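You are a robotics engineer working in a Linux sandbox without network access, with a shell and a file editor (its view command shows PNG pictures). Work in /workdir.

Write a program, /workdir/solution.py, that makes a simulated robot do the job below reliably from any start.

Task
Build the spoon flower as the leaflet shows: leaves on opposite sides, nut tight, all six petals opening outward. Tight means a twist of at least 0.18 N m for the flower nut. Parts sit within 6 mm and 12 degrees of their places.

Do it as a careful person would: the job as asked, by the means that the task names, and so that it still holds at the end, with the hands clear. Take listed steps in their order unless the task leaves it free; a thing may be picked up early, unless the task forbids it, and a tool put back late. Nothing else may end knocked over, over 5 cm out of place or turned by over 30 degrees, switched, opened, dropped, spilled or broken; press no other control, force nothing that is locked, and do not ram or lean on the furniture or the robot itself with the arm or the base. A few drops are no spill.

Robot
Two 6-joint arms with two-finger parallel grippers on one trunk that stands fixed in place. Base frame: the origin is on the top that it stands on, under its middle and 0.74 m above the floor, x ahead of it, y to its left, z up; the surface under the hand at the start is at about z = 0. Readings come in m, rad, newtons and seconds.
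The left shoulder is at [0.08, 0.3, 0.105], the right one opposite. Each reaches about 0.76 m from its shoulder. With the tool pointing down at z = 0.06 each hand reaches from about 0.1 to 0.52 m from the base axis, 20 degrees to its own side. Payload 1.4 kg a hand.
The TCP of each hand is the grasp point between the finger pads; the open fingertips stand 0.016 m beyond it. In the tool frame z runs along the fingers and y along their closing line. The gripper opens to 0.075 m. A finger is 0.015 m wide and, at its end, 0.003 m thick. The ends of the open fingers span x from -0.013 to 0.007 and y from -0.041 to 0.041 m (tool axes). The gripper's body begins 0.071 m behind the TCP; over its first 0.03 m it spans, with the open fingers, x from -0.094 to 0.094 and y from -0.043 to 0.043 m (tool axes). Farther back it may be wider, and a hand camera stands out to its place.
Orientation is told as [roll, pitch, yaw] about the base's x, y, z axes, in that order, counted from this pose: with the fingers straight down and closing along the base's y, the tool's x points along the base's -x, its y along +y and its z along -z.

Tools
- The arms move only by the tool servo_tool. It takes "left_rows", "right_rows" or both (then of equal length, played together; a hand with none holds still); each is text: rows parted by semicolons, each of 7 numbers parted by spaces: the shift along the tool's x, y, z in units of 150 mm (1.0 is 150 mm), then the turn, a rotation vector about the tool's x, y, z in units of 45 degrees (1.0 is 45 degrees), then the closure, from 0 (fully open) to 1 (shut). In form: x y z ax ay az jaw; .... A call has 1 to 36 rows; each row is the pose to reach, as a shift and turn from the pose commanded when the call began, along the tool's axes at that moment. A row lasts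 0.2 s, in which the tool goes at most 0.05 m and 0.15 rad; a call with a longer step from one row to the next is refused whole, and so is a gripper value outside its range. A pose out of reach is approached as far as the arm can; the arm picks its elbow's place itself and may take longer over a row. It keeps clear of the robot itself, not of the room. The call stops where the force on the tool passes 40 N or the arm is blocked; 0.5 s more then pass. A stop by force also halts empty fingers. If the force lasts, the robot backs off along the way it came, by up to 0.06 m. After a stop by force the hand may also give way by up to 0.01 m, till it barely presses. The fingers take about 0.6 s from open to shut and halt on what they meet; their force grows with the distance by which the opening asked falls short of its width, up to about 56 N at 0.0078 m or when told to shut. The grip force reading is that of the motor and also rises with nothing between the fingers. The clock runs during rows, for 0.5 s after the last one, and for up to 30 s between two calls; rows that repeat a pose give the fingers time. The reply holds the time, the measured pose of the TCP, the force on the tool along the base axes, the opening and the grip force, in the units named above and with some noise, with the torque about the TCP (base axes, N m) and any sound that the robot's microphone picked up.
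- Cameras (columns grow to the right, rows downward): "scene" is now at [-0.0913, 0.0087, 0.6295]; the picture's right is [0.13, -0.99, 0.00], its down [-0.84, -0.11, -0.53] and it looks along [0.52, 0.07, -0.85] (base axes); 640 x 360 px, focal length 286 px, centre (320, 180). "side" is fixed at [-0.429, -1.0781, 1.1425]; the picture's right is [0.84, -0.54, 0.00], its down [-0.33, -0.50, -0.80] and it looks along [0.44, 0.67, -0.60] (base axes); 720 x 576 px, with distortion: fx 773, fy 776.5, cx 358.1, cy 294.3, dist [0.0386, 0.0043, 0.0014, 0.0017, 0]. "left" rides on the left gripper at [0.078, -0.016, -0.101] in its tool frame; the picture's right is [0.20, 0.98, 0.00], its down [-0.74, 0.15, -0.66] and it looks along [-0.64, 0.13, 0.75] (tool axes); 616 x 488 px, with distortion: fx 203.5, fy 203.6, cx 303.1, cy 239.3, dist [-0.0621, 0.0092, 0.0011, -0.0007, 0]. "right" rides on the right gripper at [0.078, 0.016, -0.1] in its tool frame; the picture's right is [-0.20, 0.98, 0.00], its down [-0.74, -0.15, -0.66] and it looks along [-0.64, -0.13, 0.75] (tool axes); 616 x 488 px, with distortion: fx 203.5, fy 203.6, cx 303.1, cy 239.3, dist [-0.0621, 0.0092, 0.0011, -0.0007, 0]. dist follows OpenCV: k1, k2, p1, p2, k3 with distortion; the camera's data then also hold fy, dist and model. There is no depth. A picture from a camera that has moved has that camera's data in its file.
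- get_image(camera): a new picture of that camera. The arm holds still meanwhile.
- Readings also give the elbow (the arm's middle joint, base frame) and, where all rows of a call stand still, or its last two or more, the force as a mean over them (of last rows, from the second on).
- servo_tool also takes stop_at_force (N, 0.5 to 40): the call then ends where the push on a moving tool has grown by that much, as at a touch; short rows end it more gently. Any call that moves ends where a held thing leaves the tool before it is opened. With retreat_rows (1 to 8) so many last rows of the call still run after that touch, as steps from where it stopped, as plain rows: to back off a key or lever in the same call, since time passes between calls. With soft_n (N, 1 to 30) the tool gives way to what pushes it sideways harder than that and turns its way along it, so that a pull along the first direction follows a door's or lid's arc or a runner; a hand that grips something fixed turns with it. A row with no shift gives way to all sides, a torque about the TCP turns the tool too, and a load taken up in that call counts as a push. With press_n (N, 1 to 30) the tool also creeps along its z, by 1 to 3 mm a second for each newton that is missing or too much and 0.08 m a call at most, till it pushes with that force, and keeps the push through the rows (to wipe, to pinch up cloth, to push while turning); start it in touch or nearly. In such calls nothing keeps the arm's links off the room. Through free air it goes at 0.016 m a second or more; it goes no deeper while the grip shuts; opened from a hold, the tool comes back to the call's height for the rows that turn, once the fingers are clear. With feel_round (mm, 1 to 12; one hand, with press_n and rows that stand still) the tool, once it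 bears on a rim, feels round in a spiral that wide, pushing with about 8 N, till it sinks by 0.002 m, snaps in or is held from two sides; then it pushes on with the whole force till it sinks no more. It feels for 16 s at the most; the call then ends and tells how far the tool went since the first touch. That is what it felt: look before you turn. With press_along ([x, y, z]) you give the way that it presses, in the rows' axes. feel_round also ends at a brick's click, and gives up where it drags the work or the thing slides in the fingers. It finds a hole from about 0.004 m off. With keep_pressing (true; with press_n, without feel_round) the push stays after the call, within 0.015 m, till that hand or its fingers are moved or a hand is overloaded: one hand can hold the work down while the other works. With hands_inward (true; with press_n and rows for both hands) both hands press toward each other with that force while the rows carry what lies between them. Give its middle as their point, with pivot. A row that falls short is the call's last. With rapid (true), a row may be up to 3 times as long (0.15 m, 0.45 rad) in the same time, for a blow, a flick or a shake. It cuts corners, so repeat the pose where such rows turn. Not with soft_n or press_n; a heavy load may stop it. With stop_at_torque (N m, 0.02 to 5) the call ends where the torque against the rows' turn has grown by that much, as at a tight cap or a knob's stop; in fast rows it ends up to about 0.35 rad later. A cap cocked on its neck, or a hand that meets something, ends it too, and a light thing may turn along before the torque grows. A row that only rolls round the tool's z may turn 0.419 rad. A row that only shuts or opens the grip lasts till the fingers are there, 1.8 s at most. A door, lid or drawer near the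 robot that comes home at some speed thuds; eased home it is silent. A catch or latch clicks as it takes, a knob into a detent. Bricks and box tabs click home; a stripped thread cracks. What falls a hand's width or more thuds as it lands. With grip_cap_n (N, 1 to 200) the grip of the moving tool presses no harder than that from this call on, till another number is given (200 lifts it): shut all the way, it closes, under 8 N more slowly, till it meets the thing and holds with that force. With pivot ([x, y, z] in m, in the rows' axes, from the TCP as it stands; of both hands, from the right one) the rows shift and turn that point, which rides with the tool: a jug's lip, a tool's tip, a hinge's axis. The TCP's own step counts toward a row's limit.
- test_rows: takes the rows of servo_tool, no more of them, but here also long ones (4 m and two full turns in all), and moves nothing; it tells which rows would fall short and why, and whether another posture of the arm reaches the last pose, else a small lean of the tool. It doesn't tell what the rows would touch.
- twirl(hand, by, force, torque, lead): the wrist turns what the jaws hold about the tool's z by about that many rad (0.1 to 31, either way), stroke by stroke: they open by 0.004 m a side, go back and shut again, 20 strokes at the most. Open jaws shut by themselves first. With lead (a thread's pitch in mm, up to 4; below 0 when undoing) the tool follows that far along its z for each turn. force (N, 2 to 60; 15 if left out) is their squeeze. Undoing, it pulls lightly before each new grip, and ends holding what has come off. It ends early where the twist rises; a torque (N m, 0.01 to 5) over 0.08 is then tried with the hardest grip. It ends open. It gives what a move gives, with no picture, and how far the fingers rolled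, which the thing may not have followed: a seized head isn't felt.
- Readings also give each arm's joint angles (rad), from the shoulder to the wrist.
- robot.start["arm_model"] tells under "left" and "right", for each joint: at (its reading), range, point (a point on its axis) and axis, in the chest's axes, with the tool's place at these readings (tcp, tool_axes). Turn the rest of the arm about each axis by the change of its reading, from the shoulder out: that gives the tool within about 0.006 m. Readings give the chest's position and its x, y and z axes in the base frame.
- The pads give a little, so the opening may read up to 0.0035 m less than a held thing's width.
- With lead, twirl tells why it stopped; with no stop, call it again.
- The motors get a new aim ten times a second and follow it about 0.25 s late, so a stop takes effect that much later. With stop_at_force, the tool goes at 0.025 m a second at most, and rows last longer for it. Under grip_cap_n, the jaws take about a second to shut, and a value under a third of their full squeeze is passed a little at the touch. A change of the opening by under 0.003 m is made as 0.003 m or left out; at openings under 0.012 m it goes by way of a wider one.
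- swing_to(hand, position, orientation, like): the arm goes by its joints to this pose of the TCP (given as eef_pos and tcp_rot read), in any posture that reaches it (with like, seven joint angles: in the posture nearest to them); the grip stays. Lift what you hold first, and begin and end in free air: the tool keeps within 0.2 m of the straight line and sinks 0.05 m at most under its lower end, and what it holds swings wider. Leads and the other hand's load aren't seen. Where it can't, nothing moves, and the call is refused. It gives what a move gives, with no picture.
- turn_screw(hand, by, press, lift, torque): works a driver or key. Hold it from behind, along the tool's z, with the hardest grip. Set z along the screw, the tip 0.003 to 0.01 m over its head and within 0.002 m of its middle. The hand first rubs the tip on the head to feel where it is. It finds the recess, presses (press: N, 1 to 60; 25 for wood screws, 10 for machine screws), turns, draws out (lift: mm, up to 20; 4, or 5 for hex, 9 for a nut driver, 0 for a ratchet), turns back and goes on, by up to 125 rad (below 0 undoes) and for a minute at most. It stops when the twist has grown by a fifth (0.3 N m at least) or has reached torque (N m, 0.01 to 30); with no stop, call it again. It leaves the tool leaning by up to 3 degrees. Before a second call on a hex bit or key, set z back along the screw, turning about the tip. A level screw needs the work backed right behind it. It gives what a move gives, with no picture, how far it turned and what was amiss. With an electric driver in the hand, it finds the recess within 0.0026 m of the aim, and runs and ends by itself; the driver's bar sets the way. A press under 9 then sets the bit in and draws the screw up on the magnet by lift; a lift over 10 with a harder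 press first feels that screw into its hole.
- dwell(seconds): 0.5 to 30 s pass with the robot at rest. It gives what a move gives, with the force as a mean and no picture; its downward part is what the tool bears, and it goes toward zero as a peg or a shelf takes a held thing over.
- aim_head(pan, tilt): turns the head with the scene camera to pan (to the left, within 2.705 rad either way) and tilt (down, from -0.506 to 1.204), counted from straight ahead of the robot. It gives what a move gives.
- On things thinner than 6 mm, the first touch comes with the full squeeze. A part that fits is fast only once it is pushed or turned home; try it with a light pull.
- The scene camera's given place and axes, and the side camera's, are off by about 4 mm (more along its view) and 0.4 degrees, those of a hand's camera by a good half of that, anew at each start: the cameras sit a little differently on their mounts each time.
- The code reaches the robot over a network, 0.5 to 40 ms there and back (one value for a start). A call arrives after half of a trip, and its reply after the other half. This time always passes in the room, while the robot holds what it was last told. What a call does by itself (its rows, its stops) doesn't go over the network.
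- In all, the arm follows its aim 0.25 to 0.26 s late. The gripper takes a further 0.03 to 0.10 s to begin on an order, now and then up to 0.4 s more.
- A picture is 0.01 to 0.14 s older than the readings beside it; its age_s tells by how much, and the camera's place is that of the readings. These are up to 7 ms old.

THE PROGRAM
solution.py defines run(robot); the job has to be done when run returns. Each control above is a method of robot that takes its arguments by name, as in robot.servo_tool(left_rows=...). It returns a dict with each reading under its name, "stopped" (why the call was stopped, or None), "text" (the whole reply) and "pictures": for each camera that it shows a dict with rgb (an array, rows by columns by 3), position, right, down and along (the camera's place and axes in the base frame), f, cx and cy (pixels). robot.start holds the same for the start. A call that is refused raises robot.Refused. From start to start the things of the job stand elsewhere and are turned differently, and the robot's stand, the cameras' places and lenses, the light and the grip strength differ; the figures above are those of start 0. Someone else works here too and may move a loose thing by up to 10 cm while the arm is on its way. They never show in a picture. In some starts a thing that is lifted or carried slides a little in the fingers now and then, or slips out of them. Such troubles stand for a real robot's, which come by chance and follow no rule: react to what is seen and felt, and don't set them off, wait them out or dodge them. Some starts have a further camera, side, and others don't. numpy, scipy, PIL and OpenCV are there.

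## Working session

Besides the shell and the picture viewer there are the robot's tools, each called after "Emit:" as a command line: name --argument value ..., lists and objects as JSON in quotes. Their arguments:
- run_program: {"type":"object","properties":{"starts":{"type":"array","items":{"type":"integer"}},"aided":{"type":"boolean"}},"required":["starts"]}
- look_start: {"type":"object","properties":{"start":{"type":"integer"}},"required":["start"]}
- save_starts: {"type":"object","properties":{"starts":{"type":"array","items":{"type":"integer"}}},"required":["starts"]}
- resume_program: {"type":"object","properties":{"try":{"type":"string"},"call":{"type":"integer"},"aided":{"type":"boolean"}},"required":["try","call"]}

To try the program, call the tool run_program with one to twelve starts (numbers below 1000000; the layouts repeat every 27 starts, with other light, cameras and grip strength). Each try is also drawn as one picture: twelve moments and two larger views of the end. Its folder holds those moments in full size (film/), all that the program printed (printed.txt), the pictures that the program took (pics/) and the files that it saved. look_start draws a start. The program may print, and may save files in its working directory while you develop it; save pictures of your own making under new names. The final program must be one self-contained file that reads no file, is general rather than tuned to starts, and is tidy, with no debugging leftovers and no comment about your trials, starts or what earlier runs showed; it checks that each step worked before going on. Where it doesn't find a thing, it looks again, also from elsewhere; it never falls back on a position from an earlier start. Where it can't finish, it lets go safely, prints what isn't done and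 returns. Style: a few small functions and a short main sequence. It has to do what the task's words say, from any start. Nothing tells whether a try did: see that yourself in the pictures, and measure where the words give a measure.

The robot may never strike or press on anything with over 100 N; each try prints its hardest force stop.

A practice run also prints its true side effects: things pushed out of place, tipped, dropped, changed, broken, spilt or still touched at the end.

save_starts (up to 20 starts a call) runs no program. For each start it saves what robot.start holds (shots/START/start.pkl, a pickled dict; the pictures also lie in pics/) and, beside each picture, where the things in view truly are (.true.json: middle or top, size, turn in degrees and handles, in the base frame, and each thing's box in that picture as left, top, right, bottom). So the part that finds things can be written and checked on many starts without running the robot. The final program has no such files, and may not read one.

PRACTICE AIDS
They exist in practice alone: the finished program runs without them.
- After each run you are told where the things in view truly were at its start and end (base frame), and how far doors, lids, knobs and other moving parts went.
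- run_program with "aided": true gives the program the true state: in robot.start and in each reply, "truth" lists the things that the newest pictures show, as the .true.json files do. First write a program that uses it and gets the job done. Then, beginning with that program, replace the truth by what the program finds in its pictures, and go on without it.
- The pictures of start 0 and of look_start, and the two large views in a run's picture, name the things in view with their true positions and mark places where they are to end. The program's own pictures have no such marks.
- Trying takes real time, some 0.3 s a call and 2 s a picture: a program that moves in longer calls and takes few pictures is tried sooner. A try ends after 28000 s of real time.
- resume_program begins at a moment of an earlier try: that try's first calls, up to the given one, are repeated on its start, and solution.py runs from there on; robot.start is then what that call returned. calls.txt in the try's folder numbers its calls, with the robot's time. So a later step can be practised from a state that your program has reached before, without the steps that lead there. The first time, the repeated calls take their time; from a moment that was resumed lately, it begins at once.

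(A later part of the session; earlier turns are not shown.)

```bash
cd /workdir; cat src/a_base.py src/b_camera.py src/c_shapes.py
```

```text
"""Builds the spoon flower of the leaflet."""
import functools
import itertools

import cv2
import numpy as np
from scipy import sparse
from scipy.spatial import ConvexHull, cKDTree
from scipy.spatial.transform import Rotation

MM, DEG = 0.001, np.pi / 180
RNG = np.random.default_rng(0)


class Failed(Exception):
    """A step did not work."""


# ---------------------------------------------------------------- poses: 4 x 4 matrices or stacks of them

def shift(x=0.0, y=0.0, z=0.0):
    xyz = np.stack(np.broadcast_arrays(x, y, z), -1)
    T = np.tile(np.eye(4), xyz.shape[:-1] + (1, 1))
    T[..., :3, 3] = xyz
    return T


def turn(axis, angle):
    i, j = {"x": (1, 2), "y": (2, 0), "z": (0, 1)}[axis]
    T = np.tile(np.eye(4), np.shape(angle) + (1, 1))
    T[..., i, i] = T[..., j, j] = np.cos(angle)
    T[..., j, i], T[..., i, j] = np.sin(angle), -np.sin(angle)
    return T


def twist(v):
    """The pose with shift v[:3] and rotation vector v[3:]."""
    T = shift(*v[:3])
    T[:3, :3] = Rotation.from_rotvec(v[3:]).as_matrix()
    return T


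def untwist(T):
    return np.r_[T[:3, 3], Rotation.from_matrix(T[:3, :3]).as_rotvec()]


def apply(T, points):
    return np.atleast_2d(points) @ np.swapaxes(T[..., :3, :3], -1, -2) + T[..., None, :3, 3]


def unit(v):
    return v / (np.linalg.norm(v, axis=-1, keepdims=True) + 1e-12)


def wrap(angle, period=2 * np.pi):
    return (angle + period / 2) % period - period / 2


def heading(v):
    return np.arctan2(v[..., 1], v[..., 0])


inv, norm = np.linalg.inv, np.linalg.norm
DOWN = turn("y", np.pi)


def pointing(yaw, tilt):
    """A hand with level closing line whose fingers lean from straight down toward yaw."""
    return turn("z", yaw) @ turn("y", -np.asarray(tilt)) @ DOWN


# ---------------------------------------------------------------- kinematics

SHOULDER = {"left": np.array([0.06, 0.3, 0.105]), "right": np.array([0.06, -0.3, 0.105])}
LINKS = [shift(x=0.02), shift(z=0.264), shift(-0.06, 0, 0.245), shift(z=0.074), shift(), shift(0.044, 0, 0.1662)]
AXES = "zyyyxz"
LOW = np.array([-2.5, -1.535, 0.55, -1.535, -1.535, -2.059])
HIGH = np.array([2.5, 2.059, 3.054, 1.535, 1.535, 2.059])


def frames(side, q):
    """The frames of the six joints and of the tool."""
    T, out = shift(*SHOULDER[side]), []
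    for j in range(6):
        out.append(T @ turn(AXES[j], q[..., j]))
        T = out[-1] @ LINKS[j]
    return out + [T]


def forward(side, q):
    return frames(side, q)[-1]


def backward(side, T):
    """Joint angles for tool poses; out of reach they lie outside the limits."""
    wrist = (T @ inv(LINKS[5]))[..., :3, 3] - SHOULDER[side]
    base = heading(wrist)
    M = turn("z", -base) @ T
    pitch = wrap(np.arctan2(M[..., 0, 2], M[..., 2, 2]) - 2) + 2
    r = np.hypot(wrist[..., 0], wrist[..., 1]) - 0.02 - 0.074 * np.sin(pitch)
    z = wrist[..., 2] - 0.074 * np.cos(pitch)
    upper, fore = 0.264, np.hypot(0.245, 0.06)
    bend = np.arccos(np.clip((r * r + z * z - upper ** 2 - fore ** 2) / (2 * upper * fore), -1, 1))
    lean = np.arctan2(r, z) - np.arctan2(fore * np.sin(bend), upper + fore * np.cos(bend))
    elbow = bend + np.arctan2(0.06, 0.245)
    return np.stack([base, lean, elbow, pitch - lean - elbow, -np.arcsin(np.clip(M[..., 1, 2], -1, 1)),
                     np.arctan2(M[..., 1, 0], M[..., 1, 1])], -1)


def slack(q):
    """How far the joints are from their limits."""
    return np.minimum(q - LOW, HIGH - q).min(-1)


def jacobian(side, q, point):
    """Motion (shift of the point, turn) of the hand for each joint."""
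    axes = [(F[:3, "xyz".index(a)], F[:3, 3]) for F, a in zip(frames(side, q), AXES)]
    return np.array([np.r_[np.cross(a, point - o), a] for a, o in axes]).T


def sag(side, q):
    """The pattern in which the joints give under the arm's weight."""
    F = frames(side, q)
    torque = np.zeros(np.shape(q))
    for mass, link, centre in (1.4, 1, (0, 0, 0.13)), (1, 2, (-0.03, 0, 0.12)), (0.8, 4, (0, 0, 0)), (0.8, 5, (0.015, 0, 0.08)):
        for j in range(1, link + 1):
            lever = apply(F[link], centre)[..., 0, :] - F[j][..., :3, 3]
            torque[..., j] -= 9.81 * mass * np.cross(F[j][..., :3, "xyz".index(AXES[j])], lever)[..., 2]
    return torque * np.array([0, 0.05, 0.1, 0.25, 0.7, 0]) * DEG
# ---------------------------------------------------------------- cameras and their calibration

MOUNT = {"left": twist([0.07816, -0.01608, -0.10106, -0.59919, -0.48825, 1.30391]),
         "right": twist([0.07807, 0.01617, -0.10019, -0.51501, -0.63256, 1.68987])}
# An arm's errors: six joint zeros, six plays, the sag, six figures for the camera's seat.
ERROR_MEAN = np.r_[np.zeros(6), np.array([0.1, 0.03, 0.04, 0.08, 0.2, 0.25]) * DEG, 1, np.zeros(6)]
ERROR_SPREAD = np.r_[np.array([1, 1, 1, 1.3, 1.3, 2, 0.06, 0.03, 0.04, 0.06, 0.15, 0.2]) * DEG, 0.4,
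                     [2 * MM] * 3, [0.25 * DEG] * 3]
JOINT_NOISE = np.array([0.06, 0.04, 0.05, 0.08, 0.12, 0.15]) * DEG


def joint_errors(side, q, play):
    """The matrix that turns an arm's errors into true minus read joint angles."""
    return np.c_[np.eye(6), -np.diag(play), sag(side, q), np.zeros((6, 6))]


class View:
    """A picture and the pose of its camera."""

    def __init__(self, picture, arm=None):
        self.rgb, self.arm = picture["rgb"], arm
        self.f = np.array([picture["f"], picture.get("fy", picture["f"])])
        self.centre = np.array([picture["cx"], picture["cy"]])
        self.dist = np.array(picture.get("dist", np.zeros(5)), float)
        self.T = shift(*picture["position"])
        self.T[:3, :3] = Rotation.from_matrix(np.c_[picture["right"], picture["down"], picture["along"]]).as_matrix()
        if arm:
            self.q = backward(arm.side, self.T @ inv(MOUNT[arm.side]))
            self.errors = joint_errors(arm.side, self.q, arm.play)
            self.gap, self.noise = arm.gap, np.zeros(6)
            self.place()

    def place(self):
        self.hand = self.arm.base @ forward(self.arm.side, self.q + self.errors @ self.arm.errors + self.noise)
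        self.T = self.hand @ self.arm.mount()

    @property
    def eye(self):
        return self.T[:3, 3]

    def project(self, points):
        """Pixels of points; those behind the camera land outside the picture."""
        P = (points - self.eye) @ self.T[:3, :3]
        z = np.maximum(P[..., 2], 1e-4)
        x, y = np.clip(P[..., 0] / z, -2.5, 2.5), np.clip(P[..., 1] / z, -2.5, 2.5)
        k1, k2, p1, p2, k3 = self.dist
        r = x * x + y * y
        return np.stack([x * k + 2 * p1 * x * y + p2 * (r + 2 * x * x),
                         y * k + 2 * p2 * x * y + p1 * (r + 2 * y * y)], -1) * self.f + self.centre

    def flat(self, pixels):
        """Pixels as undistorted points at unit depth."""
        points = ((pixels - self.centre) / self.f).reshape(-1, 1, 2)
        return cv2.undistortPointsIter(points, np.eye(3), self.dist, None, None, (3, 30, 1e-9))[:, 0]

    def rays(self, pixels):
        return unit(np.c_[self.flat(pixels), np.ones(len(pixels))]) @ self.T[:3, :3].T

    def inside(self, pixels, border=3):
        return ((pixels > border) & (pixels < np.array(self.rgb.shape[1::-1]) - 1 - border)).all(-1)


def describe(view):
    """Keypoints of all that is not the camera's own hand."""
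    grey = cv2.cvtColor(view.rgb, cv2.COLOR_RGB2GRAY)
    mask = np.full_like(grey, 255)
    for solid in hand_solids(view.gap):
        outline = cv2.convexHull(view.project(apply(view.hand, solid.points)).astype(np.int32))
        cv2.fillConvexPoly(mask, outline, 0)
    keys, words = cv2.SIFT_create(1200, contrastThreshold=0.012).detectAndCompute(grey, cv2.erode(mask, np.ones((21, 21))))
    view.keys = view.flat(np.array([k.pt for k in keys]) - 0.25)
    view.words = np.sqrt(words / words.sum(1, keepdims=True))


def match(a, b):
    """Index pairs of the keypoints that two views share."""
    likeness = a.words @ b.words.T
    j, top = likeness.argmax(1), np.partition(likeness, -2, 1)[:, -2:]
    i = np.flatnonzero((1 - top[:, 1] < 0.6 * (1 - top[:, 0])) & (likeness.argmax(0)[j] == np.arange(len(j))))
    if len(i) < 15:
        return []
    fits = cv2.findEssentialMat(a.keys[i], b.keys[j[i]], np.eye(3), cv2.USAC_MAGSAC, 0.999, 0.7 / a.f[0])[1]
    i = i[:0] if fits is None else i[fits[:, 0] > 0]
    return list(zip(i, j[i])) if len(i) >= 12 else []


def meet(eyes, rays):
    """The point nearest to all rays."""
    across = np.eye(3) - rays[:, :, None] * rays[:, None, :]
    return np.linalg.solve(across.sum(0) + 1e-9 * np.eye(3), np.einsum("nij,nj->i", across, eyes))


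def landmarks(views):
    """Points seen in three or more views, and the rows (view, point, x, y) of their sightings."""
    for view in views:
        describe(view)
    start = np.cumsum([0] + [len(v.keys) for v in views])
    pairs = np.array([(start[a] + i, start[b] + j) for a, b in itertools.combinations(range(len(views)), 2)
                      if views[a].T[:3, 2] @ views[b].T[:3, 2] > 0.4 for i, j in match(views[a], views[b])])
    graph = sparse.coo_matrix((np.ones(len(pairs)), pairs.T), (start[-1], start[-1]))
    label = sparse.csgraph.connected_components(graph, directed=False)[1]
    owner = np.repeat(np.arange(len(views)), np.diff(start))
    keys, T = np.vstack([v.keys for v in views]), np.array([v.T for v in views])[owner]
    rays = unit(np.einsum("nij,nj->ni", T[:, :3, :3], np.c_[keys, np.ones(len(keys))]))
    points, seen = [], []
    for group in np.flatnonzero(np.bincount(label) >= 3):
        k = np.flatnonzero(label == group)
        point = meet(T[k, :3, 3], rays[k])
        ahead = (unit(point - T[k, :3, 3]) * rays[k]).sum(1).min() > 0.98
        if len(set(owner[k])) == len(k) and ahead and norm(point) < 3 and (rays[k] @ rays[k].T).min() < np.cos(0.08):
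            seen += [(owner[i], len(points), *keys[i]) for i in k]
            points.append(point)
    return np.array(points), np.array(seen)


def blocks(values, columns, width):
    """A sparse matrix with one block of values in each block row."""
    return sparse.bsr_matrix((values, columns, np.arange(len(values) + 1)),
                             (len(values) * values.shape[1], width * values.shape[2])).tocsr()


def calibrate(arms, views):
    """Finds the arms' errors by bundle adjustment and returns the median miss in pixels."""
    points, seen = landmarks(views)
    cam, pt, n, m = seen[:, 0].astype(int), seen[:, 1].astype(int), len(views), len(ERROR_MEAN)
    weight = 1 / np.r_[np.tile(ERROR_SPREAD, len(arms)), np.tile(JOINT_NOISE, n)] ** 2
    for step in range(30):
        T = np.array([v.T for v in views])[cam]
        reach = points[pt] - T[:, :3, 3]
        P = np.einsum("nji,nj->ni", T[:, :3, :3], reach)
        z, f = np.maximum(P[:, 2:], 0.02), views[0].f[0] / 0.3
        miss = (P[:, :2] / z - seen[:, 2:]) * f
        trust = 1 / np.sqrt(1 + (miss ** 2).sum(1, keepdims=True) / max(1.5, 40 * 0.8 ** step) ** 2)
        J = (np.eye(3)[:2] - (P[:, :2] / z)[:, :, None] * [0, 0, 1]) * (f * trust / z)[:, :, None]
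        J = J @ np.swapaxes(T[:, :3, :3], 1, 2)
        motion = np.zeros((n, 6, len(weight)))
        for k, v in enumerate(views):
            joints, first = jacobian(v.arm.side, v.q, v.eye), m * arms.index(v.arm)
            motion[k, :, first:first + m] = joints @ v.errors
            motion[k, :, first + m - 6:first + m] = np.kron(np.eye(2), v.T[:3, :3])
            motion[k, :, m * len(arms) + 6 * k:][:, :6] = joints
        A, B = blocks(np.dstack([-J, np.cross(J, reach[:, None])]), cam, n), blocks(J, pt, len(points))
        own = np.tile(300 * np.eye(3), (len(points), 1, 1))
        np.add.at(own, pt, np.swapaxes(J, 1, 2) @ J)
        C, W, r = blocks(inv(own), np.arange(len(points)), len(points)), A.T @ B, (miss * trust).ravel()
        M = motion.reshape(6 * n, -1)
        state = np.concatenate([a.errors - ERROR_MEAN for a in arms] + [v.noise for v in views])
        change = -np.linalg.solve(M.T @ (A.T @ A - W @ C @ W.T).toarray() @ M + np.diag(weight),
                                  M.T @ (A.T @ r - W @ (C @ (B.T @ r))) + weight * state)
        points -= (C @ (B.T @ r + W.T @ (M @ change))).reshape(-1, 3)
        for k, arm in enumerate(arms):
            arm.errors = arm.errors + change[m * k:m * k + m]
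        for view, noise in zip(views, change[m * len(arms):].reshape(n, 6)):
            view.noise = view.noise + noise
            view.place()
    return np.median(norm(miss, axis=1)) * 0.3, points
# ---------------------------------------------------------------- shapes, in millimetres

def thin(points, pitch):
    return points[np.unique(np.round(points / pitch), axis=0, return_index=True)[1]]


class Solid:
    """A convex body with points along its edges."""

    def __init__(self, points, pitch=2.0):
        self.points = np.asarray(points, float) * MM
        hull = ConvexHull(self.points)
        self.planes = np.unique(hull.equations.round(7), axis=0)
        rows = []
        for a, (corners, neighbours) in enumerate(zip(hull.simplices, hull.neighbors)):
            for k, b in enumerate(neighbours):
                if a < b and hull.equations[a, :3] @ hull.equations[b, :3] < 0.99999:
                    p, q = self.points[np.delete(corners, k)]
                    n = max(1, round(norm(q - p) / (pitch * MM)))
                    rows += [(p + (q - p) * (i + 0.5) / n, unit(q - p), *hull.equations[[a, b], :3]) for i in range(n)]
        self.edges = np.array(rows)

    def skin(self, pitch=2.5 * MM):
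        """Points all over the surface."""
        points = []
        for corners in self.points[ConvexHull(self.points).simplices]:
            n = int(norm(corners - np.roll(corners, 1, 0), axis=1).max() / pitch) + 1
            points.append(np.array([(i, j, n - i - j) for i in range(n + 1) for j in range(n + 1 - i)]) / n @ corners)
        return thin(np.vstack(points), pitch)

    def hides(self, eye, points, margin):
        """Which of the points lie behind this body, grown by the margin."""
        height = self.planes[:, :3] @ eye + self.planes[:, 3] - margin
        rate = (points - eye) @ self.planes[:, :3].T
        with np.errstate(divide="ignore", invalid="ignore"):
            t = -height / rate
        return np.where(rate < 0, t, 0).max(1) < np.where(rate >= 0, t, 1).min(1).clip(max=1)


def box(x, y, z):
    return np.array(list(itertools.product(x, y, z)), float)


def ring(radius, z, n=24, phase=0.0):
    angle = phase + np.arange(n) * 2 * np.pi / n
    return np.c_[radius * np.cos(angle), radius * np.sin(angle), np.full(n, z)]


def drum(radius, low, high, n=24, phase=0.0):
    return np.r_[ring(radius, low, n, phase), ring(radius, high, n, phase)]


FINGER = np.array([(6.5, 0, 16), (-8.5, 0, 16), (6.5, 3, 16), (-8.5, 3, 16), (6.5, 0, -70), (6.5, 23, -70),
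                   (-85, 0, -70), (-85, 23, -70)], float)
PALM = Solid(box((-105, 5), (-45, 45), (-110, -68)), 20)
WRIST = Solid(drum(31, -200, -105, 12) - [44, 0, 0], 20)


@functools.lru_cache(64)
def hand_solids(gap):
    finger = FINGER + [0, gap / 2 / MM, 0]
    return [Solid(finger, 20), Solid(finger * [1, -1, 1], 20), PALM, WRIST]


class Shape:
    """A part: convex solids and the rims of the holes in their tops."""

    def __init__(self, solids, rims=()):
        self.solids = [Solid(points) for points in solids]
        self.points = np.vstack([s.points for s in self.solids])
        lids = [Solid(np.r_[rim, rim - [0, 0, 1]], 1.5).edges for rim in rims]
        self.middle = (self.points.min(0) + self.points.max(0)) / 2
        self.skin = np.vstack([s.skin() for s in self.solids])
        self.edges = np.vstack([s.edges for s in self.solids] + [e[e[:, 0, 2] > e[:, 0, 2].max() - 1e-6] for e in lids])


def bar(p, q, width, thickness):
    """A bar between two points (x, z)."""
    across = unit(np.array([q[1] - p[1], 0, p[0] - q[0]])) * thickness / 2
    return [np.array([x, y, z]) + side * across for x, z in (p, q) for y in (-width / 2, width / 2) for side in (-1, 1)]


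def bowl(middle, rise, length=55, width=36, egg=0.15, depth=7):
    """A spoon's bowl whose rim has that middle (x, z) and rises by that many degrees along x."""
    x, y, _ = ring(1, 0, 36).T
    rim = np.c_[x * length / 2, y * width / 2 * (1 - egg * x), 0 * x]
    points = np.vstack([rim * k - [0, 0, depth * (1 - k * k)] for k in (1, 0.75, 0.4)])
    return apply(shift(middle[0], 0, middle[1]) @ turn("y", -rise * DEG), points)


def hexagon(radius, low, high):
    """A six-sided prism with a flat toward x."""
    return drum(radius, low, high, 6, np.pi / 6)


def six(points):
    return list(apply(turn("z", np.arange(6) * np.pi / 3), points))


SHAPES = {
    "stand": Shape([drum(55, 0, 20, 48), hexagon(4.65, 20, 169), np.r_[drum(3.9, 169, 188), ring(3, 189)]]),
    "sleeve": Shape([drum(8, 0, 36)], [ring(5.2, 36)]),
    "leaf": Shape([hexagon(10.4, 0, 12), bar((9, 3), (32.5, 15), 6, 3), bowl((59, 29), 32.6, 62, 36, 0.18)],
                  [ring(4.8, 12, 6, np.pi / 6)]),
    "holder": Shape([drum(26, 0, 4.3, 36), hexagon(12.5, 4, 18)] + six(box((17.4, 23.6), (-5, 5), (4, 18))),
                    [ring(4.8, 18, 6, np.pi / 6)] + six(box((19.3, 21.7), (-3.2, 3.2), (18,)))),
    "disc": Shape([drum(15, 0, 8, 36)], [ring(4.5, 8)]),
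    "nut": Shape([drum(7.8, 0, 13), np.r_[drum(12.5, 14, 25), drum(11.5, 13, 26)]], [ring(4, 26)]),
    "petal": Shape([box((-1.1, 1.1), (-3, 3), (0, 24)), bar((0, 24), (7.2, 33.2), 6, 2), bowl((23.9, 53.3), 51.2, 57, 37)]),
}
```

```bash
cd /workdir; cat src/d_fit.py src/e_arm.py src/f_room.py
```

```text
# ---------------------------------------------------------------- fitting shapes to the edges in pictures

def tones(view):
    """Lightness and two colour channels, all independent of the exposure."""
    if not hasattr(view, "tones"):
        log = np.log(cv2.GaussianBlur(view.rgb.astype(np.float32), (0, 0), 0.7) + 12)
        r, g, b = cv2.split(log)
        colour = cv2.GaussianBlur(np.dstack([2 * (r - g), r + g - 2 * b]), (0, 0), 0.6)
        view.tones = np.dstack([(r + 2 * g + b) / 4, colour])
    return view.tones


def sample(image, pixels):
    flat = pixels.reshape(-1, 2).astype(np.float32)
    flat = np.pad(flat, ((0, -len(flat) % 512 or 512 * (not len(flat))), (0, 0))).reshape(-1, 512, 2)
    values = cv2.remap(image, flat, None, cv2.INTER_LINEAR, borderMode=cv2.BORDER_REPLICATE)
    return values.reshape(flat.size // 2, -1)[:pixels.size // 2].reshape(pixels.shape[:-1] + image.shape[2:])


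def outline(shape, T, view, screens=()):
    """Points (in the shape's frame) of the edges that the view shows, and their normals in the picture."""
    eye = apply(inv(T), view.eye)[0]
    point, along, left, right = np.swapaxes(shape.edges, 0, 1)
    a, b = ((eye - point) * left).sum(1) > 0, ((eye - point) * right).sum(1) > 0
    keep = (a != b) | (a & b & ((left * right).sum(1) < 0.7))
    point, along = point[keep], along[keep]
    keep = view.inside(view.project(apply(T, point)))
    for solid in shape.solids:
        keep &= ~solid.hides(eye, point, -0.1 * MM)
    for solids, S in list(screens) + ([(hand_solids(view.gap), view.hand)] if view.arm else []):
        for solid in solids:
            keep &= ~solid.hides(apply(inv(S), view.eye)[0], apply(inv(S) @ T, point), 0.8 * MM)
    point, along = point[keep], along[keep]
    step = view.project(apply(T, point + along * MM)) - view.project(apply(T, point))
    return point, unit(step)[:, ::-1] * [1, -1]


def nearest_edges(view, pixels, normals, reach):
    """How far along its normal each pixel is from an edge, and how clear that edge is (0 to 1)."""
    offsets = np.arange(-reach - 1, reach + 1.01, 0.5)
    strip = sample(tones(view), pixels[:, None] + offsets[:, None] * normals[:, None])
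    slope = norm(strip[:, 2:] - strip[:, :-2], axis=-1)
    peak = (slope[:, 1:-1] >= slope[:, :-2]) & (slope[:, 1:-1] >= slope[:, 2:])
    merit = peak * np.sqrt(slope[:, 1:-1]) * np.exp(-0.7 * (offsets[2:-2] / reach) ** 2)
    i, k = np.arange(len(pixels)), merit.argmax(1) + 1
    before, at, after = slope[i, k - 1], slope[i, k], slope[i, k + 1]
    between = np.clip(0.5 * (before - after) / (before - 2 * at + after - 1e-9), -0.5, 0.5)
    return offsets[k + 1] + 0.5 * between, peak[i, k - 1] * at ** 2 / (at ** 2 + 0.04 ** 2)


def fit(shape, T, views, spread, reaches=(4, 3, 2, 2, 1.5, 1.5), screens=()):
    """Refines a pose. The spread tells how far it may move along and about its own axes.
    Returns the pose and the share of the edges that were found."""
    start, weight = T, 1 / np.asarray(spread) ** 2
    for reach in reaches:
        H, g, found = np.diag(weight), -weight * untwist(inv(start) @ T), [np.zeros(1)]
        for view in views:
            point, normal = outline(shape, T, view, screens)
            pixels = view.project(apply(T, point))
            miss, clear = nearest_edges(view, pixels, normal, reach)
            J = np.stack([((view.project(apply(T @ twist(d), point)) - pixels) * normal).sum(1) / 1e-5
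                          for d in np.eye(6) * 1e-5], 1)
            trust = clear / (1 + (miss / (0.35 * reach)) ** 2) ** 2
            H, g = H + J.T @ (J * trust[:, None]) / 0.7 ** 2, g + J.T @ (trust * miss) / 0.7 ** 2
            found.append(clear * np.exp(-0.5 * (miss / 0.6) ** 2))
        T = T @ twist(np.linalg.solve(H, g))
    return T, np.concatenate(found).mean()
# ---------------------------------------------------------------- arms

WIGGLE = np.array([0.4, 0.6, -0.7, 0.8, 0.8, 0.8]) * DEG   # twice this, to and fro, just frees the joints from friction


class Arm:
    """An arm, with the model that turns its readings into true poses."""

    def __init__(self, robot, side):
        self.robot, self.side = robot, side
        self.errors, self.base, self.play = ERROR_MEAN.copy(), np.eye(4), np.zeros(6)
        self.q, self.jaw, self.bias = None, 0.0, np.zeros(6)
        self.read(robot.start)
        self.resume()

    def read(self, reply):
        T = shift(*reply[self.side + "_eef_pos"])
        T[:3, :3] = Rotation.from_euler("xyz", reply[self.side + "_tcp_rot"]).as_matrix()
        q = backward(self.side, T @ DOWN)
        if self.q is not None:
            self.play = np.clip(self.play + np.where(abs(q - self.q) > 0.1 * DEG, q - self.q, 0) / (0.25 * DEG), -1, 1)
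        self.q, self.gap, self.reply = q, reply[self.side + "_finger_gap"], reply

    def resume(self):
        """Makes the present pose the commanded one."""
        self.command = forward(self.side, self.q)
        angles = Rotation.from_matrix((self.command @ DOWN)[:3, :3]).as_euler("xyz")
        self.read(self.robot.swing_to(hand=self.side, position=self.command[:3, 3].tolist(), orientation=angles.tolist()))

    def mount(self):
        return MOUNT[self.side] @ twist(self.errors[-6:])

    def offsets(self, q):
        return self.errors[:6] - self.errors[6:12] * self.play + self.errors[12] * sag(self.side, q)

    def true(self, q):
        return self.base @ forward(self.side, q + self.offsets(q))

    @property
    def pose(self):
        return self.true(self.q)

    def joints(self, T):
        """The readings at which the hand has that true pose."""
        q = backward(self.side, inv(self.base) @ T)
        return q - self.offsets(q - self.errors[:6])

    def send(self, path, **options):
        """Commands one set of joint angles a row."""
        for first in range(0, len(path), 36):
            poses = forward(self.side, np.array(path[first:first + 36]))
            rows = [np.r_[untwist(T) / np.repeat([0.15, np.pi / 4], 3), self.jaw] for T in inv(self.command) @ poses]
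            text = "; ".join(" ".join(f"{x:.7f}" for x in row) for row in rows)
            self.read(self.robot.servo_tool(**{self.side + "_rows": text}, **options))
            self.command = poses[-1]
            if self.reply["stopped"] or any("out of reach" in key for key in self.reply):
                reason = self.reply["stopped"] or "out of reach"
                self.resume()
                raise Failed(f"the {self.side} arm stopped: {reason}")

    def steps(self, path, stride=1.0):
        """The way through these joint angles, cut into rows."""
        rows, last = [], backward(self.side, self.command)
        for q in path:
            T = forward(self.side, np.linspace(last, q, 12))
            moves = np.array([untwist(step) for step in inv(T[:-1]) @ T[1:]])
            size = 11 * max(norm(moves[:, :3], axis=1).max() / 0.04, norm(moves[:, 3:], axis=1).max() / 0.125)
            rows += list(np.linspace(last, q, max(1, int(np.ceil(size / stride))) + 1)[1:])
            last = q
        return rows

    def travel(self, path, stride=1.0):
        self.send(self.steps(path, stride))

    def wiggle(self, path, strength=2.3, fade=4):
        """Follows the path with a slight tremble, which frees the joints from friction and then dies away."""
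        sizes = np.r_[np.full(len(path), strength), np.linspace(strength, 1.4, fade + 1)[1:], 0]
        path = np.array(list(path) + [path[-1]] * (fade + 1))
        self.send(path - self.bias + np.outer(sizes * (-1) ** np.arange(len(sizes)), WIGGLE), rapid=True)

    def settle(self, T, within=0.6 * MM, tries=3):
        """Brings the hand, in free air, exactly to a pose nearby."""
        for _ in range(tries):
            q = self.joints(T)
            self.wiggle(self.steps([q], 0.3), 3.1, 10)
            self.bias = np.clip(self.bias + 0.4 * (self.q - q), -0.5 * DEG, 0.5 * DEG)
            if norm((self.pose - T)[:3, 3]) < within:
                break

    def glide(self, start, end, step=2 * MM, strength=2.3):
        """Moves the hand slowly along a straight line."""
        move = untwist(inv(start) @ end)
        n = max(2, int(np.ceil(max(norm(move[:3]) / step, norm(move[3:]) / (15 * step)))))
        self.wiggle(self.joints(np.array([start @ twist(move * (i + 1) / n) for i in range(n)])), strength)

    def grip(self, gap, force=200):
        """Opens the fingers to that gap, or for 0 shuts them with that force."""
        self.jaw = float(np.clip(1 - gap / 0.075, 0, 1))
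        self.send([backward(self.side, self.command)] * (2 if gap else 6), grip_cap_n=force)

    def look(self):
        return View(self.robot.get_image(camera=self.side)["pictures"][self.side], self)
# ---------------------------------------------------------------- keeping clear of things

def chain(p, q, radius, n):
    """Balls (x, y, z, radius) along a line, from millimetres."""
    return np.c_[np.linspace(p, q, n), np.full(n, radius)] * MM


def finger_balls():
    balls = []
    for z in (14.5, 10, 4, -3, -12, -24, -40, -58):
        radius, back = 1.5 + (16 - z) * 0.116, -8.5 - (16 - z) * 0.89
        balls.append(chain((6.5 - radius, radius, z), (back + radius, radius, z), radius, 5))
    return np.vstack(balls)


FINGER_BALLS = finger_balls()
HAND_BALLS = np.vstack([chain((-16, y, -90), (-86, y, -90), 25, 4) for y in (-25, 0, 25)]
                       + [chain((-44, 0, -125), (-44, 0, -170), 35, 2), chain((0, 0, -130), (70, 0, -130), 14, 4)])
LENS_BALL = np.array([[92, 20, -120, 24]]) * MM
LINK_BALLS = {1: chain((0, 0, 60), (0, 0, 264), 42, 5), 2: np.r_[chain((0, -18, 0), (0, 18, 0), 45, 2),
              chain((-60, 0, 50), (-60, 0, 245), 38, 5)], 3: chain((0, 0, 37), (0, 0, 74), 45, 2)}
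POST = np.vstack([chain((0, 0, 10), (0, 0, 50), 50, 2), chain((0, 0, 80), (-120, 0, 450), 30, 10)])


def carry(T, balls):
    centres = apply(T, balls[:, :3])
    return np.concatenate([centres, np.broadcast_to(balls[:, 3:], centres.shape[:-1] + (1,))], -1)


def hand_balls(side, gap):
    finger = FINGER_BALLS + [0, gap / 2, 0, 0]
    return np.vstack([finger, finger * [1, -1, 1, 1], HAND_BALLS, LENS_BALL * [1, 1 if side == "right" else -1, 1, 1]])


def body(arm, q, gap):
    """Balls that cover the hand, and others that cover the arm."""
    F = frames(arm.side, q + arm.offsets(q))
    links = np.concatenate([carry(arm.base @ F[j], balls) for j, balls in LINK_BALLS.items()], -2)
    return carry(arm.base @ F[-1], hand_balls(arm.side, gap)), links


def apart(balls, others):
    """The least distance between two sets of balls."""
    centres = norm(balls[..., :, None, :3] - others[..., None, :, :3], axis=-1)
    return (centres - balls[..., :, None, 3] - others[..., None, :, 3]).min((-1, -2))


class Space:
    """The free space of one arm, as things stand."""

    def __init__(self, arm, other, points, limits):
        self.arm, self.tree, self.limits = arm, cKDTree(points), limits
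        bases = [chain(s / MM - [0, 0, 85], s / MM, 52, 3) for s in SHOULDER.values()]
        self.fixed, self.other = np.vstack([POST] + bases), np.array([[0, 0, -9, 0]])
        if other:
            hand, links = body(other, other.q, other.gap)
            self.other = np.vstack([hand[:2 * len(FINGER_BALLS):7], hand[2 * len(FINGER_BALLS):], links])

    def free(self, balls):
        """How far the balls are from the things and from the bench."""
        distance = self.tree.query(balls[..., :3], distance_upper_bound=0.09)[0]
        return (np.minimum(distance, balls[..., 2]) - balls[..., 3]).min(-1)

    def clearance(self, q, gap, load=None):
        """The room left at these joint angles; all but the fingers need 8 mm more."""
        hand, links = body(self.arm, q, gap)
        fingers, bulk = np.split(hand, [2 * len(FINGER_BALLS)], -2)
        outer = np.concatenate([fingers[..., ::7, :], bulk], -2)
        whole = np.concatenate([outer, links], -2)
        inside = np.minimum(whole[..., :3] - self.limits[0], self.limits[1] - whole[..., :3]).min(-1) - whole[..., 3]
        room = [self.free(bulk), self.free(links), apart(outer, self.fixed), apart(outer, links[..., :5, :]),
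                apart(links[..., 5:, :], self.fixed), apart(whole, self.other) - 10 * MM, inside.min(-1)]
        room = np.minimum(np.min(room, 0) - 8 * MM, self.free(fingers))
        if load is not None:
            load = carry(self.arm.true(q), load)
            room = np.min([room, self.free(load), apart(load[..., ::5, :], np.r_[self.fixed, self.other])], 0)
        return np.where(slack(q) > 0, room, -1)

    def passable(self, a, b, gap, load, ends):
        """Whether the way is clear by 15 mm, or near its ends by as much as they are."""
        q = np.linspace(a, b, 2 + int(abs(b - a).max() / 0.04))
        tips = forward(self.arm.side, q)[:, :3, 3]
        need = np.min([np.minimum(room - MM + 0.2 * norm(tips - at, axis=1), 15 * MM) for at, room in ends], 0)
        return all((self.clearance(q[k::4], gap, load) >= need[k::4]).all() for k in (2, 0, 1, 3) if k < len(q))

    def route(self, start, goal, gap, load=None):
        """Joint angles that lead to the goal, by way of places higher up where need be."""
        side, pair = self.arm.side, np.array([start, goal])
        ends = list(zip(forward(side, pair)[:, :3, 3], self.clearance(pair, gap, load)))
        if self.passable(start, goal, gap, load, ends):
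            return [goal]
        trees = [[[start]], [[goal]]]
        for attempt in range(400):
            grown, facing = trees[attempt % 2], trees[1 - attempt % 2]
            way = grown[RNG.integers(len(grown)) * RNG.integers(2)]
            T = forward(side, way[-1] + (facing[0][0] - way[-1]) * RNG.uniform(0, 0.5) * RNG.integers(2))
            q = backward(side, shift(*RNG.normal(0, 0.02 + attempt * 2e-4, 2), RNG.uniform(0.02, 0.2)) @ T)
            q = np.clip(q + RNG.normal(0, attempt * 1e-3, 6), LOW + 0.1, HIGH - 0.1)
            if self.passable(way[-1], q, gap, load, ends):
                grown.append(way + [q])
                for rest in sorted(facing, key=lambda w: len(w) + norm(w[-1] - q))[:4]:
                    if self.passable(q, rest[-1], gap, load, ends):
                        return (way + [q] + rest[::-1])[::1 - 2 * (attempt % 2)][1:]
        raise Failed(f"no free way for the {side} arm")
```

```bash
cd /workdir; cat src/g_world.py src/h_grasp.py xlib.py x1.py mock.py build.py core.py
```

```text
# ---------------------------------------------------------------- what is known of the bench

class Part:
    def __init__(self, kind, T):
        self.kind, self.shape, self.T = kind, SHAPES[kind], T
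        self.built, self.arm, self.hold = False, None, None

    @property
    def middle(self):
        return apply(self.T, self.shape.middle)[0]

    def load(self):
        """Balls that cover the part, in the frame of the hand that holds it."""
        points = apply(self.hold, thin(self.shape.skin, 5 * MM))
        return np.c_[points, np.full(len(points), MM)]


class World:
    def __init__(self, robot):
        self.robot, self.left, self.right = robot, Arm(robot, "left"), Arm(robot, "right")
        self.arms, self.parts, self.stand = (self.left, self.right), [], None
        self.clutter, self.limits = np.array([[0, 0, -1.0]]), np.array([[-0.35, -0.8, -1], [0.9, 0.9, 2]])

    def other(self, arm):
        return self.right if arm is self.left else self.left

    def held(self, arm):
        return next((part for part in self.parts if part.arm is arm), None)

    def space(self, arm, without=(), alone=False):
        """The arm's free space; alone, the other arm is taken to be out of the way."""
        for part in self.parts:
            if part.arm:
                part.T = part.arm.pose @ part.hold
        things = [part for part in self.parts if part.arm is not arm and part not in without]
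        points = np.vstack([self.clutter] + [apply(part.T, part.shape.skin) for part in things])
        return Space(arm, None if alone else self.other(arm), points, self.limits)

    def move(self, arm, T):
        """Takes the hand to a pose along a free way, sending the other arm off if it is in the way."""
        part, goal = self.held(arm), arm.joints(T)
        load = part.load() if part else None
        room = [self.space(arm, alone=alone).clearance(goal, arm.gap, load) for alone in (False, True)]
        if room[1] < -2 * MM:
            raise Failed(f"the {arm.side} arm has no room where it is to go")
        if room[0] < min(room[1], 10 * MM):
            self.park(self.other(arm))
        try:
            way = self.space(arm).route(arm.q, goal, arm.gap, load)
        except Failed:
            self.park(self.other(arm))
            way = self.space(arm).route(arm.q, goal, arm.gap, load)
        for q in way:
            arm.travel([q])

    def park(self, arm):
        """Folds the arm up, turned away from the other one."""
        part = self.held(arm)
        load, space = part.load() if part else None, self.space(arm)
        sign = 1 if arm is self.left else -1
        folded = np.array([[sign * pan, -20, 75, 80, 0, 0] for pan in (25, 10, 0, -10)]) * DEG
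        for q in space.route(arm.q, folded[np.minimum(space.clearance(folded, arm.gap, load), 0.02).argmax()], arm.gap, load):
            arm.travel([q])
# ---------------------------------------------------------------- choosing a grasp

PAD = shift(2 * MM, 0, 11.5 * MM)      # the spot on the finger pads that meets a part
BOWL = np.array([21.3, 0, 50.1])       # where a petal is widest
WIDTH = {"sleeve": 16 * MM, "leaf": 18 * MM, "holder": 47.2 * MM, "disc": 30 * MM, "nut": 25 * MM, "petal": 37 * MM}
SPARE, LIFT = 12 * MM, 35 * MM         # how much wider than a part the fingers open, and from how high they come
LYING = {"leaf": turn("y", 20 * DEG), "petal": turn("y", 58 * DEG)}


@functools.cache
def grasps(kind):
    """Poses of the hand in the part's frame."""
    around = np.arange(0, 360, 12)
    spots, yaws, tilts = {
        "sleeve": ([(0, 0, 18), (0, 0, 25)], around, np.arange(0, 91, 9)),
        "leaf": ([(0, 0, 6), (0, 0, 8.5)], (-150, -30, 30, 150), np.arange(-20, 66, 5)),
        "holder": ([(0, 0, 12.5)], np.arange(30, 360, 60), np.arange(-10, 46, 5)),
        "disc": ([(0, 0, 7.7)], around, np.arange(0, 41, 5)),
        "nut": ([(0, 0, 19)], around, np.arange(0, 41, 5)),
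        "petal": ([BOWL], (0, 180), np.arange(-180, 180, 4)),
    }[kind]
    poses = np.array([shift(*np.array(spot) * MM) @ pointing(yaw * DEG, tilt * DEG) @ inv(PAD)
                      for spot in spots for yaw in yaws for tilt in tilts])
    balls = carry(poses, hand_balls("left", WIDTH[kind] + 4 * MM))
    return poses[(cKDTree(SHAPES[kind].skin).query(balls[..., :3])[0] - balls[..., 3]).min(1) > MM]


def room_at(space, poses, gap, load=None):
    """The clearance at these hand poses; out of easy reach it is negative."""
    q = space.arm.joints(poses)
    room, near = np.full(poses.shape[:-2], -1.0), slack(q) > 4 * DEG
    if near.any():
        room[near] = space.clearance(q[near], gap, load)
    return room


def room_to_pick(space, poses, width):
    """The clearance while the hand comes down to these poses and shuts."""
    room = room_at(space, poses, width + SPARE)
    for lift, gap in (LIFT, width + SPARE), (LIFT / 3, width + SPARE), (0, width):
        good = room > -2 * MM
        room[good] = np.minimum(room[good], room_at(space, shift(z=lift) @ poses[good], gap))
    return room


def resting(kind, x, y, yaw, lean=None):
    """The pose of a part that rests on the bench."""
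    lean = LYING.get(kind, np.eye(4)) if lean is None else lean
    middle = apply(lean, SHAPES[kind].middle)[0]
    return shift(x, y) @ turn("z", yaw) @ shift(-middle[0], -middle[1], -apply(lean, SHAPES[kind].points)[:, 2].min()) @ lean


def better_place(world, part, wanted):
    """An arm, a grasp and a place to put the part, from where the left hand can take it as wanted."""
    width, best = WIDTH[part.kind], (-np.inf, None)
    spaces = {arm: world.space(arm, [part], alone=True) for arm in world.arms}
    rooms = {arm: room_to_pick(space, part.T @ grasps(part.kind), width) for arm, space in spaces.items()}
    least = min(MM, max(room.max() for room in rooms.values()) - MM)
    if least < -3 * MM:
        raise Failed(f"no room to take a {part.kind}")
    lean = turn("y", np.pi / 2) if part.kind == "sleeve" and abs(part.T[2, 2]) < 0.5 else None
    for attempt in range(600):
        place = resting(part.kind, RNG.uniform(0.12, 0.5), RNG.uniform(-0.2, 0.5), RNG.uniform(0, 2 * np.pi), lean)
        if spaces[world.left].tree.query(apply(place, part.shape.skin[::10]))[0].min() < 22 * MM:
            continue
        after = min(room_to_pick(spaces[world.left], place @ wanted[::1 + len(wanted) // 40], width).max(), 3 * MM)
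        for arm, room in rooms.items():
            good = np.flatnonzero(room >= least)
            good = RNG.permutation(good)[:40]
            there = room_to_pick(spaces[arm], place @ grasps(part.kind)[good], width)
            merit = np.minimum(room[good], 5 * MM) + np.minimum(there, 3 * MM) + max(after, -0.02) - norm(place[:2, 3] - [0.3, 0.2]) / 200
            if len(good) and there[merit.argmax()] > 0 and merit.max() > best[0]:
                best = merit.max(), (arm, grasps(part.kind)[good[merit.argmax()]], place, after > 0)
        if attempt > 60 and best[1] and best[1][3]:
            break
    if not best[1]:
        raise Failed(f"no place for a {part.kind}")
    return best[1][:3]
import sys,pickle,os,time; sys.path.insert(0,'/workdir')
from viz import over,crop
from mont import mont
np.set_printoptions(precision=2,suppress=True,linewidth=200)
NAME={'stem sleeve':'sleeve','spoon leaf':'leaf','petal holder':'holder','centre disc':'disc','flower nut':'nut','spoon petal':'petal'}
U6=np.array([MM]*3+[DEG]*3); IMS=[];LAB=[]
def truth_pose(t):
    k=NAME[t['name']]; return k,shift(*t['centre'])@turn('z',t['yaw']*DEG)@turn('y',t['tilt']*DEG)@shift(*-SHAPES[k].middle)
def snap(a,tgt,label='',half=0.045,shapes=()):
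    v=a.look(); IMS.append(crop(v,tgt,half,300,[(apply(T,outline(SHAPES[k],T,v)[0]),(0,0,255)) for k,T in shapes])); LAB.append(label); return v
def tell(w,k,p,label=''):
    tr=w.robot.get_image(camera='scene')['truth']; t=min([t for t in tr if NAME.get(t['name'],t['name'])==k],key=lambda t:norm(np.array(t['centre'][:len(p)])-p)); print(label,k,t['centre'],t['yaw'],t['tilt']); return t
def setup(robot):
    w=World(robot); err,W,P=pickle.load(open('/workdir/err25.pkl','rb'))
    for a in w.arms: a.errors=err[a.side]; a.base=W
    w.clutter=np.vstack([P[(P[:,2]>0.05)&((P[:,0]>0.53)|(P[:,1]<-0.33))]]+[shift(*c)[:3,3]+np.mgrid[-a:a:.004,-b:b:.004,.005:.011:.005].reshape(3,-1).T for c,a,b in(((.37,.28,0),.135,.075),((.363,-.072,0),.14,.085))])
    w.limits=np.array([[-0.35,-0.8,-1],[0.8,0.49,2]])
    w.stand=Part('stand',shift(0.36,0.095,0)@turn('z',-np.pi/2)); w.stand.built=True
    w.parts=[w.stand]+[Part(*truth_pose(t)) for t in robot.get_image(camera='scene')['truth'] if t['name'] in NAME]
    for p in w.parts: p.built=norm(p.middle[:2]-[0.36,0.095])<0.05
    print(len(w.parts),'parts'); return w
def take(w,a,part,g,force=30):
    G=part.T@g; U=shift(z=LIFT)@G; a.grip(WIDTH[part.kind]+SPARE); w.move(a,U); a.settle(U); a.glide(U,G)
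    miss=(inv(G)@a.pose)[:3,3]/MM; a.grip(0,force); print(' take',a.side,part.kind,'gap',a.gap,'miss',miss,'tilt',round(np.arccos(-g[2,2])/DEG))
    part.arm,part.hold=a,inv(a.pose)@part.T; a.glide(G,shift(z=0.04)@G,0.008)
    v=a.look(); T,sc=fit(part.shape,a.pose@part.hold,[v],[1.5*MM]*3+[3*DEG]*3,(6,4,3,2,2,1.5)); print('  in hand',untwist(inv(a.pose@part.hold)@T)/U6,round(sc,2)); part.hold=inv(a.pose)@T
def put(w,a,part,place):
    G=shift(z=MM)@place@inv(part.hold); U=shift(z=LIFT)@G; w.move(a,U); a.glide(U,G); a.grip(WIDTH[part.kind]+SPARE); part.arm=None; part.T=place; a.glide(G,U,0.008)
def fetch(w,part,wanted,merit):
    for i in range(3):
        room=room_to_pick(w.space(w.left,[part],True),part.T@wanted,WIDTH[part.kind])
        if room.max()>0.5*MM: return take(w,w.left,part,wanted[(np.minimum(room,4*MM)/MM+merit-99*(room<0.5*MM)).argmax()])
        t=time.time(); a,g,place=better_place(w,part,wanted); print('stage',place[:2,3],time.time()-t); take(w,a,part,g); put(w,a,part,place)
def lower(L,A,steps,stop=0.004):
    B0=A
    for dz in steps:
        B=shift(z=-dz)@A; L.glide(B0,B,0.0015); B0=B; print('  ',dz,(L.pose-B)[:3,3]/MM,L.reply['left_contact_force'])
        if (L.pose-B)[2,3]>stop: break
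    return B
def thread(w,part,yaws,prefer,depths,let=True):
    L=w.left; g=grasps(part.kind); P=shift(0.36,0.095,0.194)@turn('z',np.array(yaws)*DEG); q=L.joints(P[:,None]@g)
    tilt=np.arccos(-g[:,2,2])/DEG; sl=np.minimum(slack(q),slack(L.joints(shift(z=0.012)@P[:,None]@g)))/DEG
    sc=np.minimum(sl,8)-abs(tilt-prefer)*0.1-abs(q[...,4])/DEG*0.02; ok=sl.max(0)>4
    fetch(w,part,g[ok],sc.max(0)[ok]); q=L.joints(P@inv(part.hold)); P=P[(np.minimum(slack(q)/DEG,8)-abs(q[...,4])/DEG*0.02).argmax()]
    A=P@inv(part.hold); w.move(L,shift(z=0.012)@A); L.settle(A); snap(L,P[:3,3],part.kind,shapes=[(part.kind,L.pose@part.hold),('stand',w.stand.T)])
    B=lower(L,A,depths); snap(L,L.pose[:3,3],'low',0.06)
    if let:
        L.grip(WIDTH[part.kind]+SPARE); part.arm=None; w.robot.dwell(seconds=0.5); part.T=truth_pose(tell(w,part.kind,(L.pose@part.hold)[:3,3]-[0,0,0.005]))[1]; part.built=True; L.glide(B,B@shift(z=-0.045),0.01)
    return B
def loose(w,k): return [p for p in w.parts if p.kind==k and not p.built]
def run(robot):
    w=setup(robot)
    try: main(w,w.left,w.right)
    finally:
        if IMS: mont(IMS,6,'/workdir/v/a.png',1,LAB)
def main(w,L,R):
    w.move(L,shift(0.33,0.3,0.12)@pointing(0,10*DEG))
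    w.move(R,shift(0.22,-0.12,0.3)@pointing(75*DEG,60*DEG)); R.grip(0.075)
    SHAPES['hand']=Shape([s.points/MM for s in hand_solids(0.04)])
    for k,(yaw,gap) in enumerate(((-100,0.04),(-100,0.075),(-100,0.002),(-10,0.04),(-55,0.04),(80,0.04))):
        w.move(L,shift(0.24,0.2,0.12)@pointing(yaw*DEG,0)); L.grip(gap); v=R.look()
        P=apply(L.pose,np.vstack([np.c_[np.zeros(21),np.arange(-100,101,10),np.full(21,-90)],np.c_[np.arange(-100,101,10),np.zeros(21),np.full(21,-90)]])*MM); H=carry(L.pose,hand_balls('left',gap))
        im=crop(v,apply(L.pose,[-0.02,0,-0.08])[0],0.15,600,[(P,(0,255,0)),(apply(L.pose,outline(Shape([s.points/MM for s in hand_solids(gap)]),L.pose,v)[0]),(0,0,255)),(H[-5:,:3],(255,255,0))],0.6)
        IMS.append(im); LAB.append(str((yaw,gap)))
    mont(IMS,3,'/workdir/v/a.png',1,LAB); IMS.clear()
"""dry run: python3 mock.py START  (kinematics only, pictures are stale)"""
import sys,pickle,numpy as np,runpy,time
from scipy.spatial.transform import Rotation as Rot
from truth import things
import core
class Mock:
    class Refused(Exception): pass
    def __init__(s,n):
        s.start=pickle.load(open(f'/workdir/shots/{n}/start.pkl','rb')); s.truth=things(n); s.T={}; s.gap={'left':.075,'right':.075}; s.calls=0; s.t=0
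        for h in s.gap:
            T=core.shift(*s.start[h+'_eef_pos']); T[:3,:3]=Rot.from_euler('xyz',s.start[h+'_tcp_rot']).as_matrix(); s.T[h]=T@core.DOWN
    def reply(s):
        r={'stopped':None,'text':'','time_s':s.t}; s.calls+=1
        for h,T in s.T.items(): r.update({h+'_eef_pos':T[:3,3].tolist(),h+'_tcp_rot':Rot.from_matrix((T@core.DOWN)[:3,:3]).as_euler('xyz').tolist(),h+'_finger_gap':s.gap[h],h+'_finger_force':0,h+'_contact_force':[0,0,0],h+'_wrist_torque':[0,0,0]})
        return r
    def swing_to(s,**k): return s.reply()
    def dwell(s,**k): return s.reply()
    def aim_head(s,**k): return s.reply()
    def servo_tool(s,rapid=False,**k):
        for h in s.T:
            if h+'_rows' in k:
                R=np.array([r.split() for r in k[h+'_rows'].split(';')],float); assert len(R)<=36; P=[s.T[h]]+[s.T[h]@core.twist(r[:6]*np.repeat([.15,np.pi/4],3)) for r in R]
                for a,b in zip(P,P[1:]):
                    d=core.untwist(np.linalg.inv(a)@b); assert np.linalg.norm(d[:3])<.05*(1+2*rapid) and np.linalg.norm(d[3:])<.15*(1+2*rapid),d
                    if core.slack(core.backward(h,b))<0: print('mock: beyond limits',core.backward(h,b)/core.DEG)
                s.T[h]=P[-1]; s.gap[h]=max(0.075*(1-R[-1,6]),0.016 if R[-1,6]==1 else 0); s.t+=.2*len(R)+.5
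        return s.reply()
    def get_image(s,camera):
        p=dict(s.start['pictures'][camera])
        if camera in s.T:
            C=s.T[camera]@core.MOUNT[camera]; p.update(position=C[:3,3],right=C[:3,0],down=C[:3,1],along=C[:3,2])
        return {'pictures':{camera:p},'truth':s.truth}
if __name__=='__main__':
    m=Mock(int(sys.argv[1])); t=time.time(); runpy.run_path('/workdir/solution.py')['run'](m); print('calls',m.calls,'sim',m.t,'real',time.time()-t)
import glob,sys
def text(extra=''):
    return '\n\n'.join(open(f).read() for f in sorted(glob.glob('/workdir/src/*.py')))+extra
if __name__=='__main__':
    extra=''.join('\n\n'+open(f).read() for f in sys.argv[1:])
    open('/workdir/solution.py','w').write(text(extra))
import glob
for _f in sorted(glob.glob('/workdir/src/*.py')): exec(compile(open(_f).read(),_f,'exec'))
np.set_printoptions(precision=2,suppress=True,linewidth=200)
```

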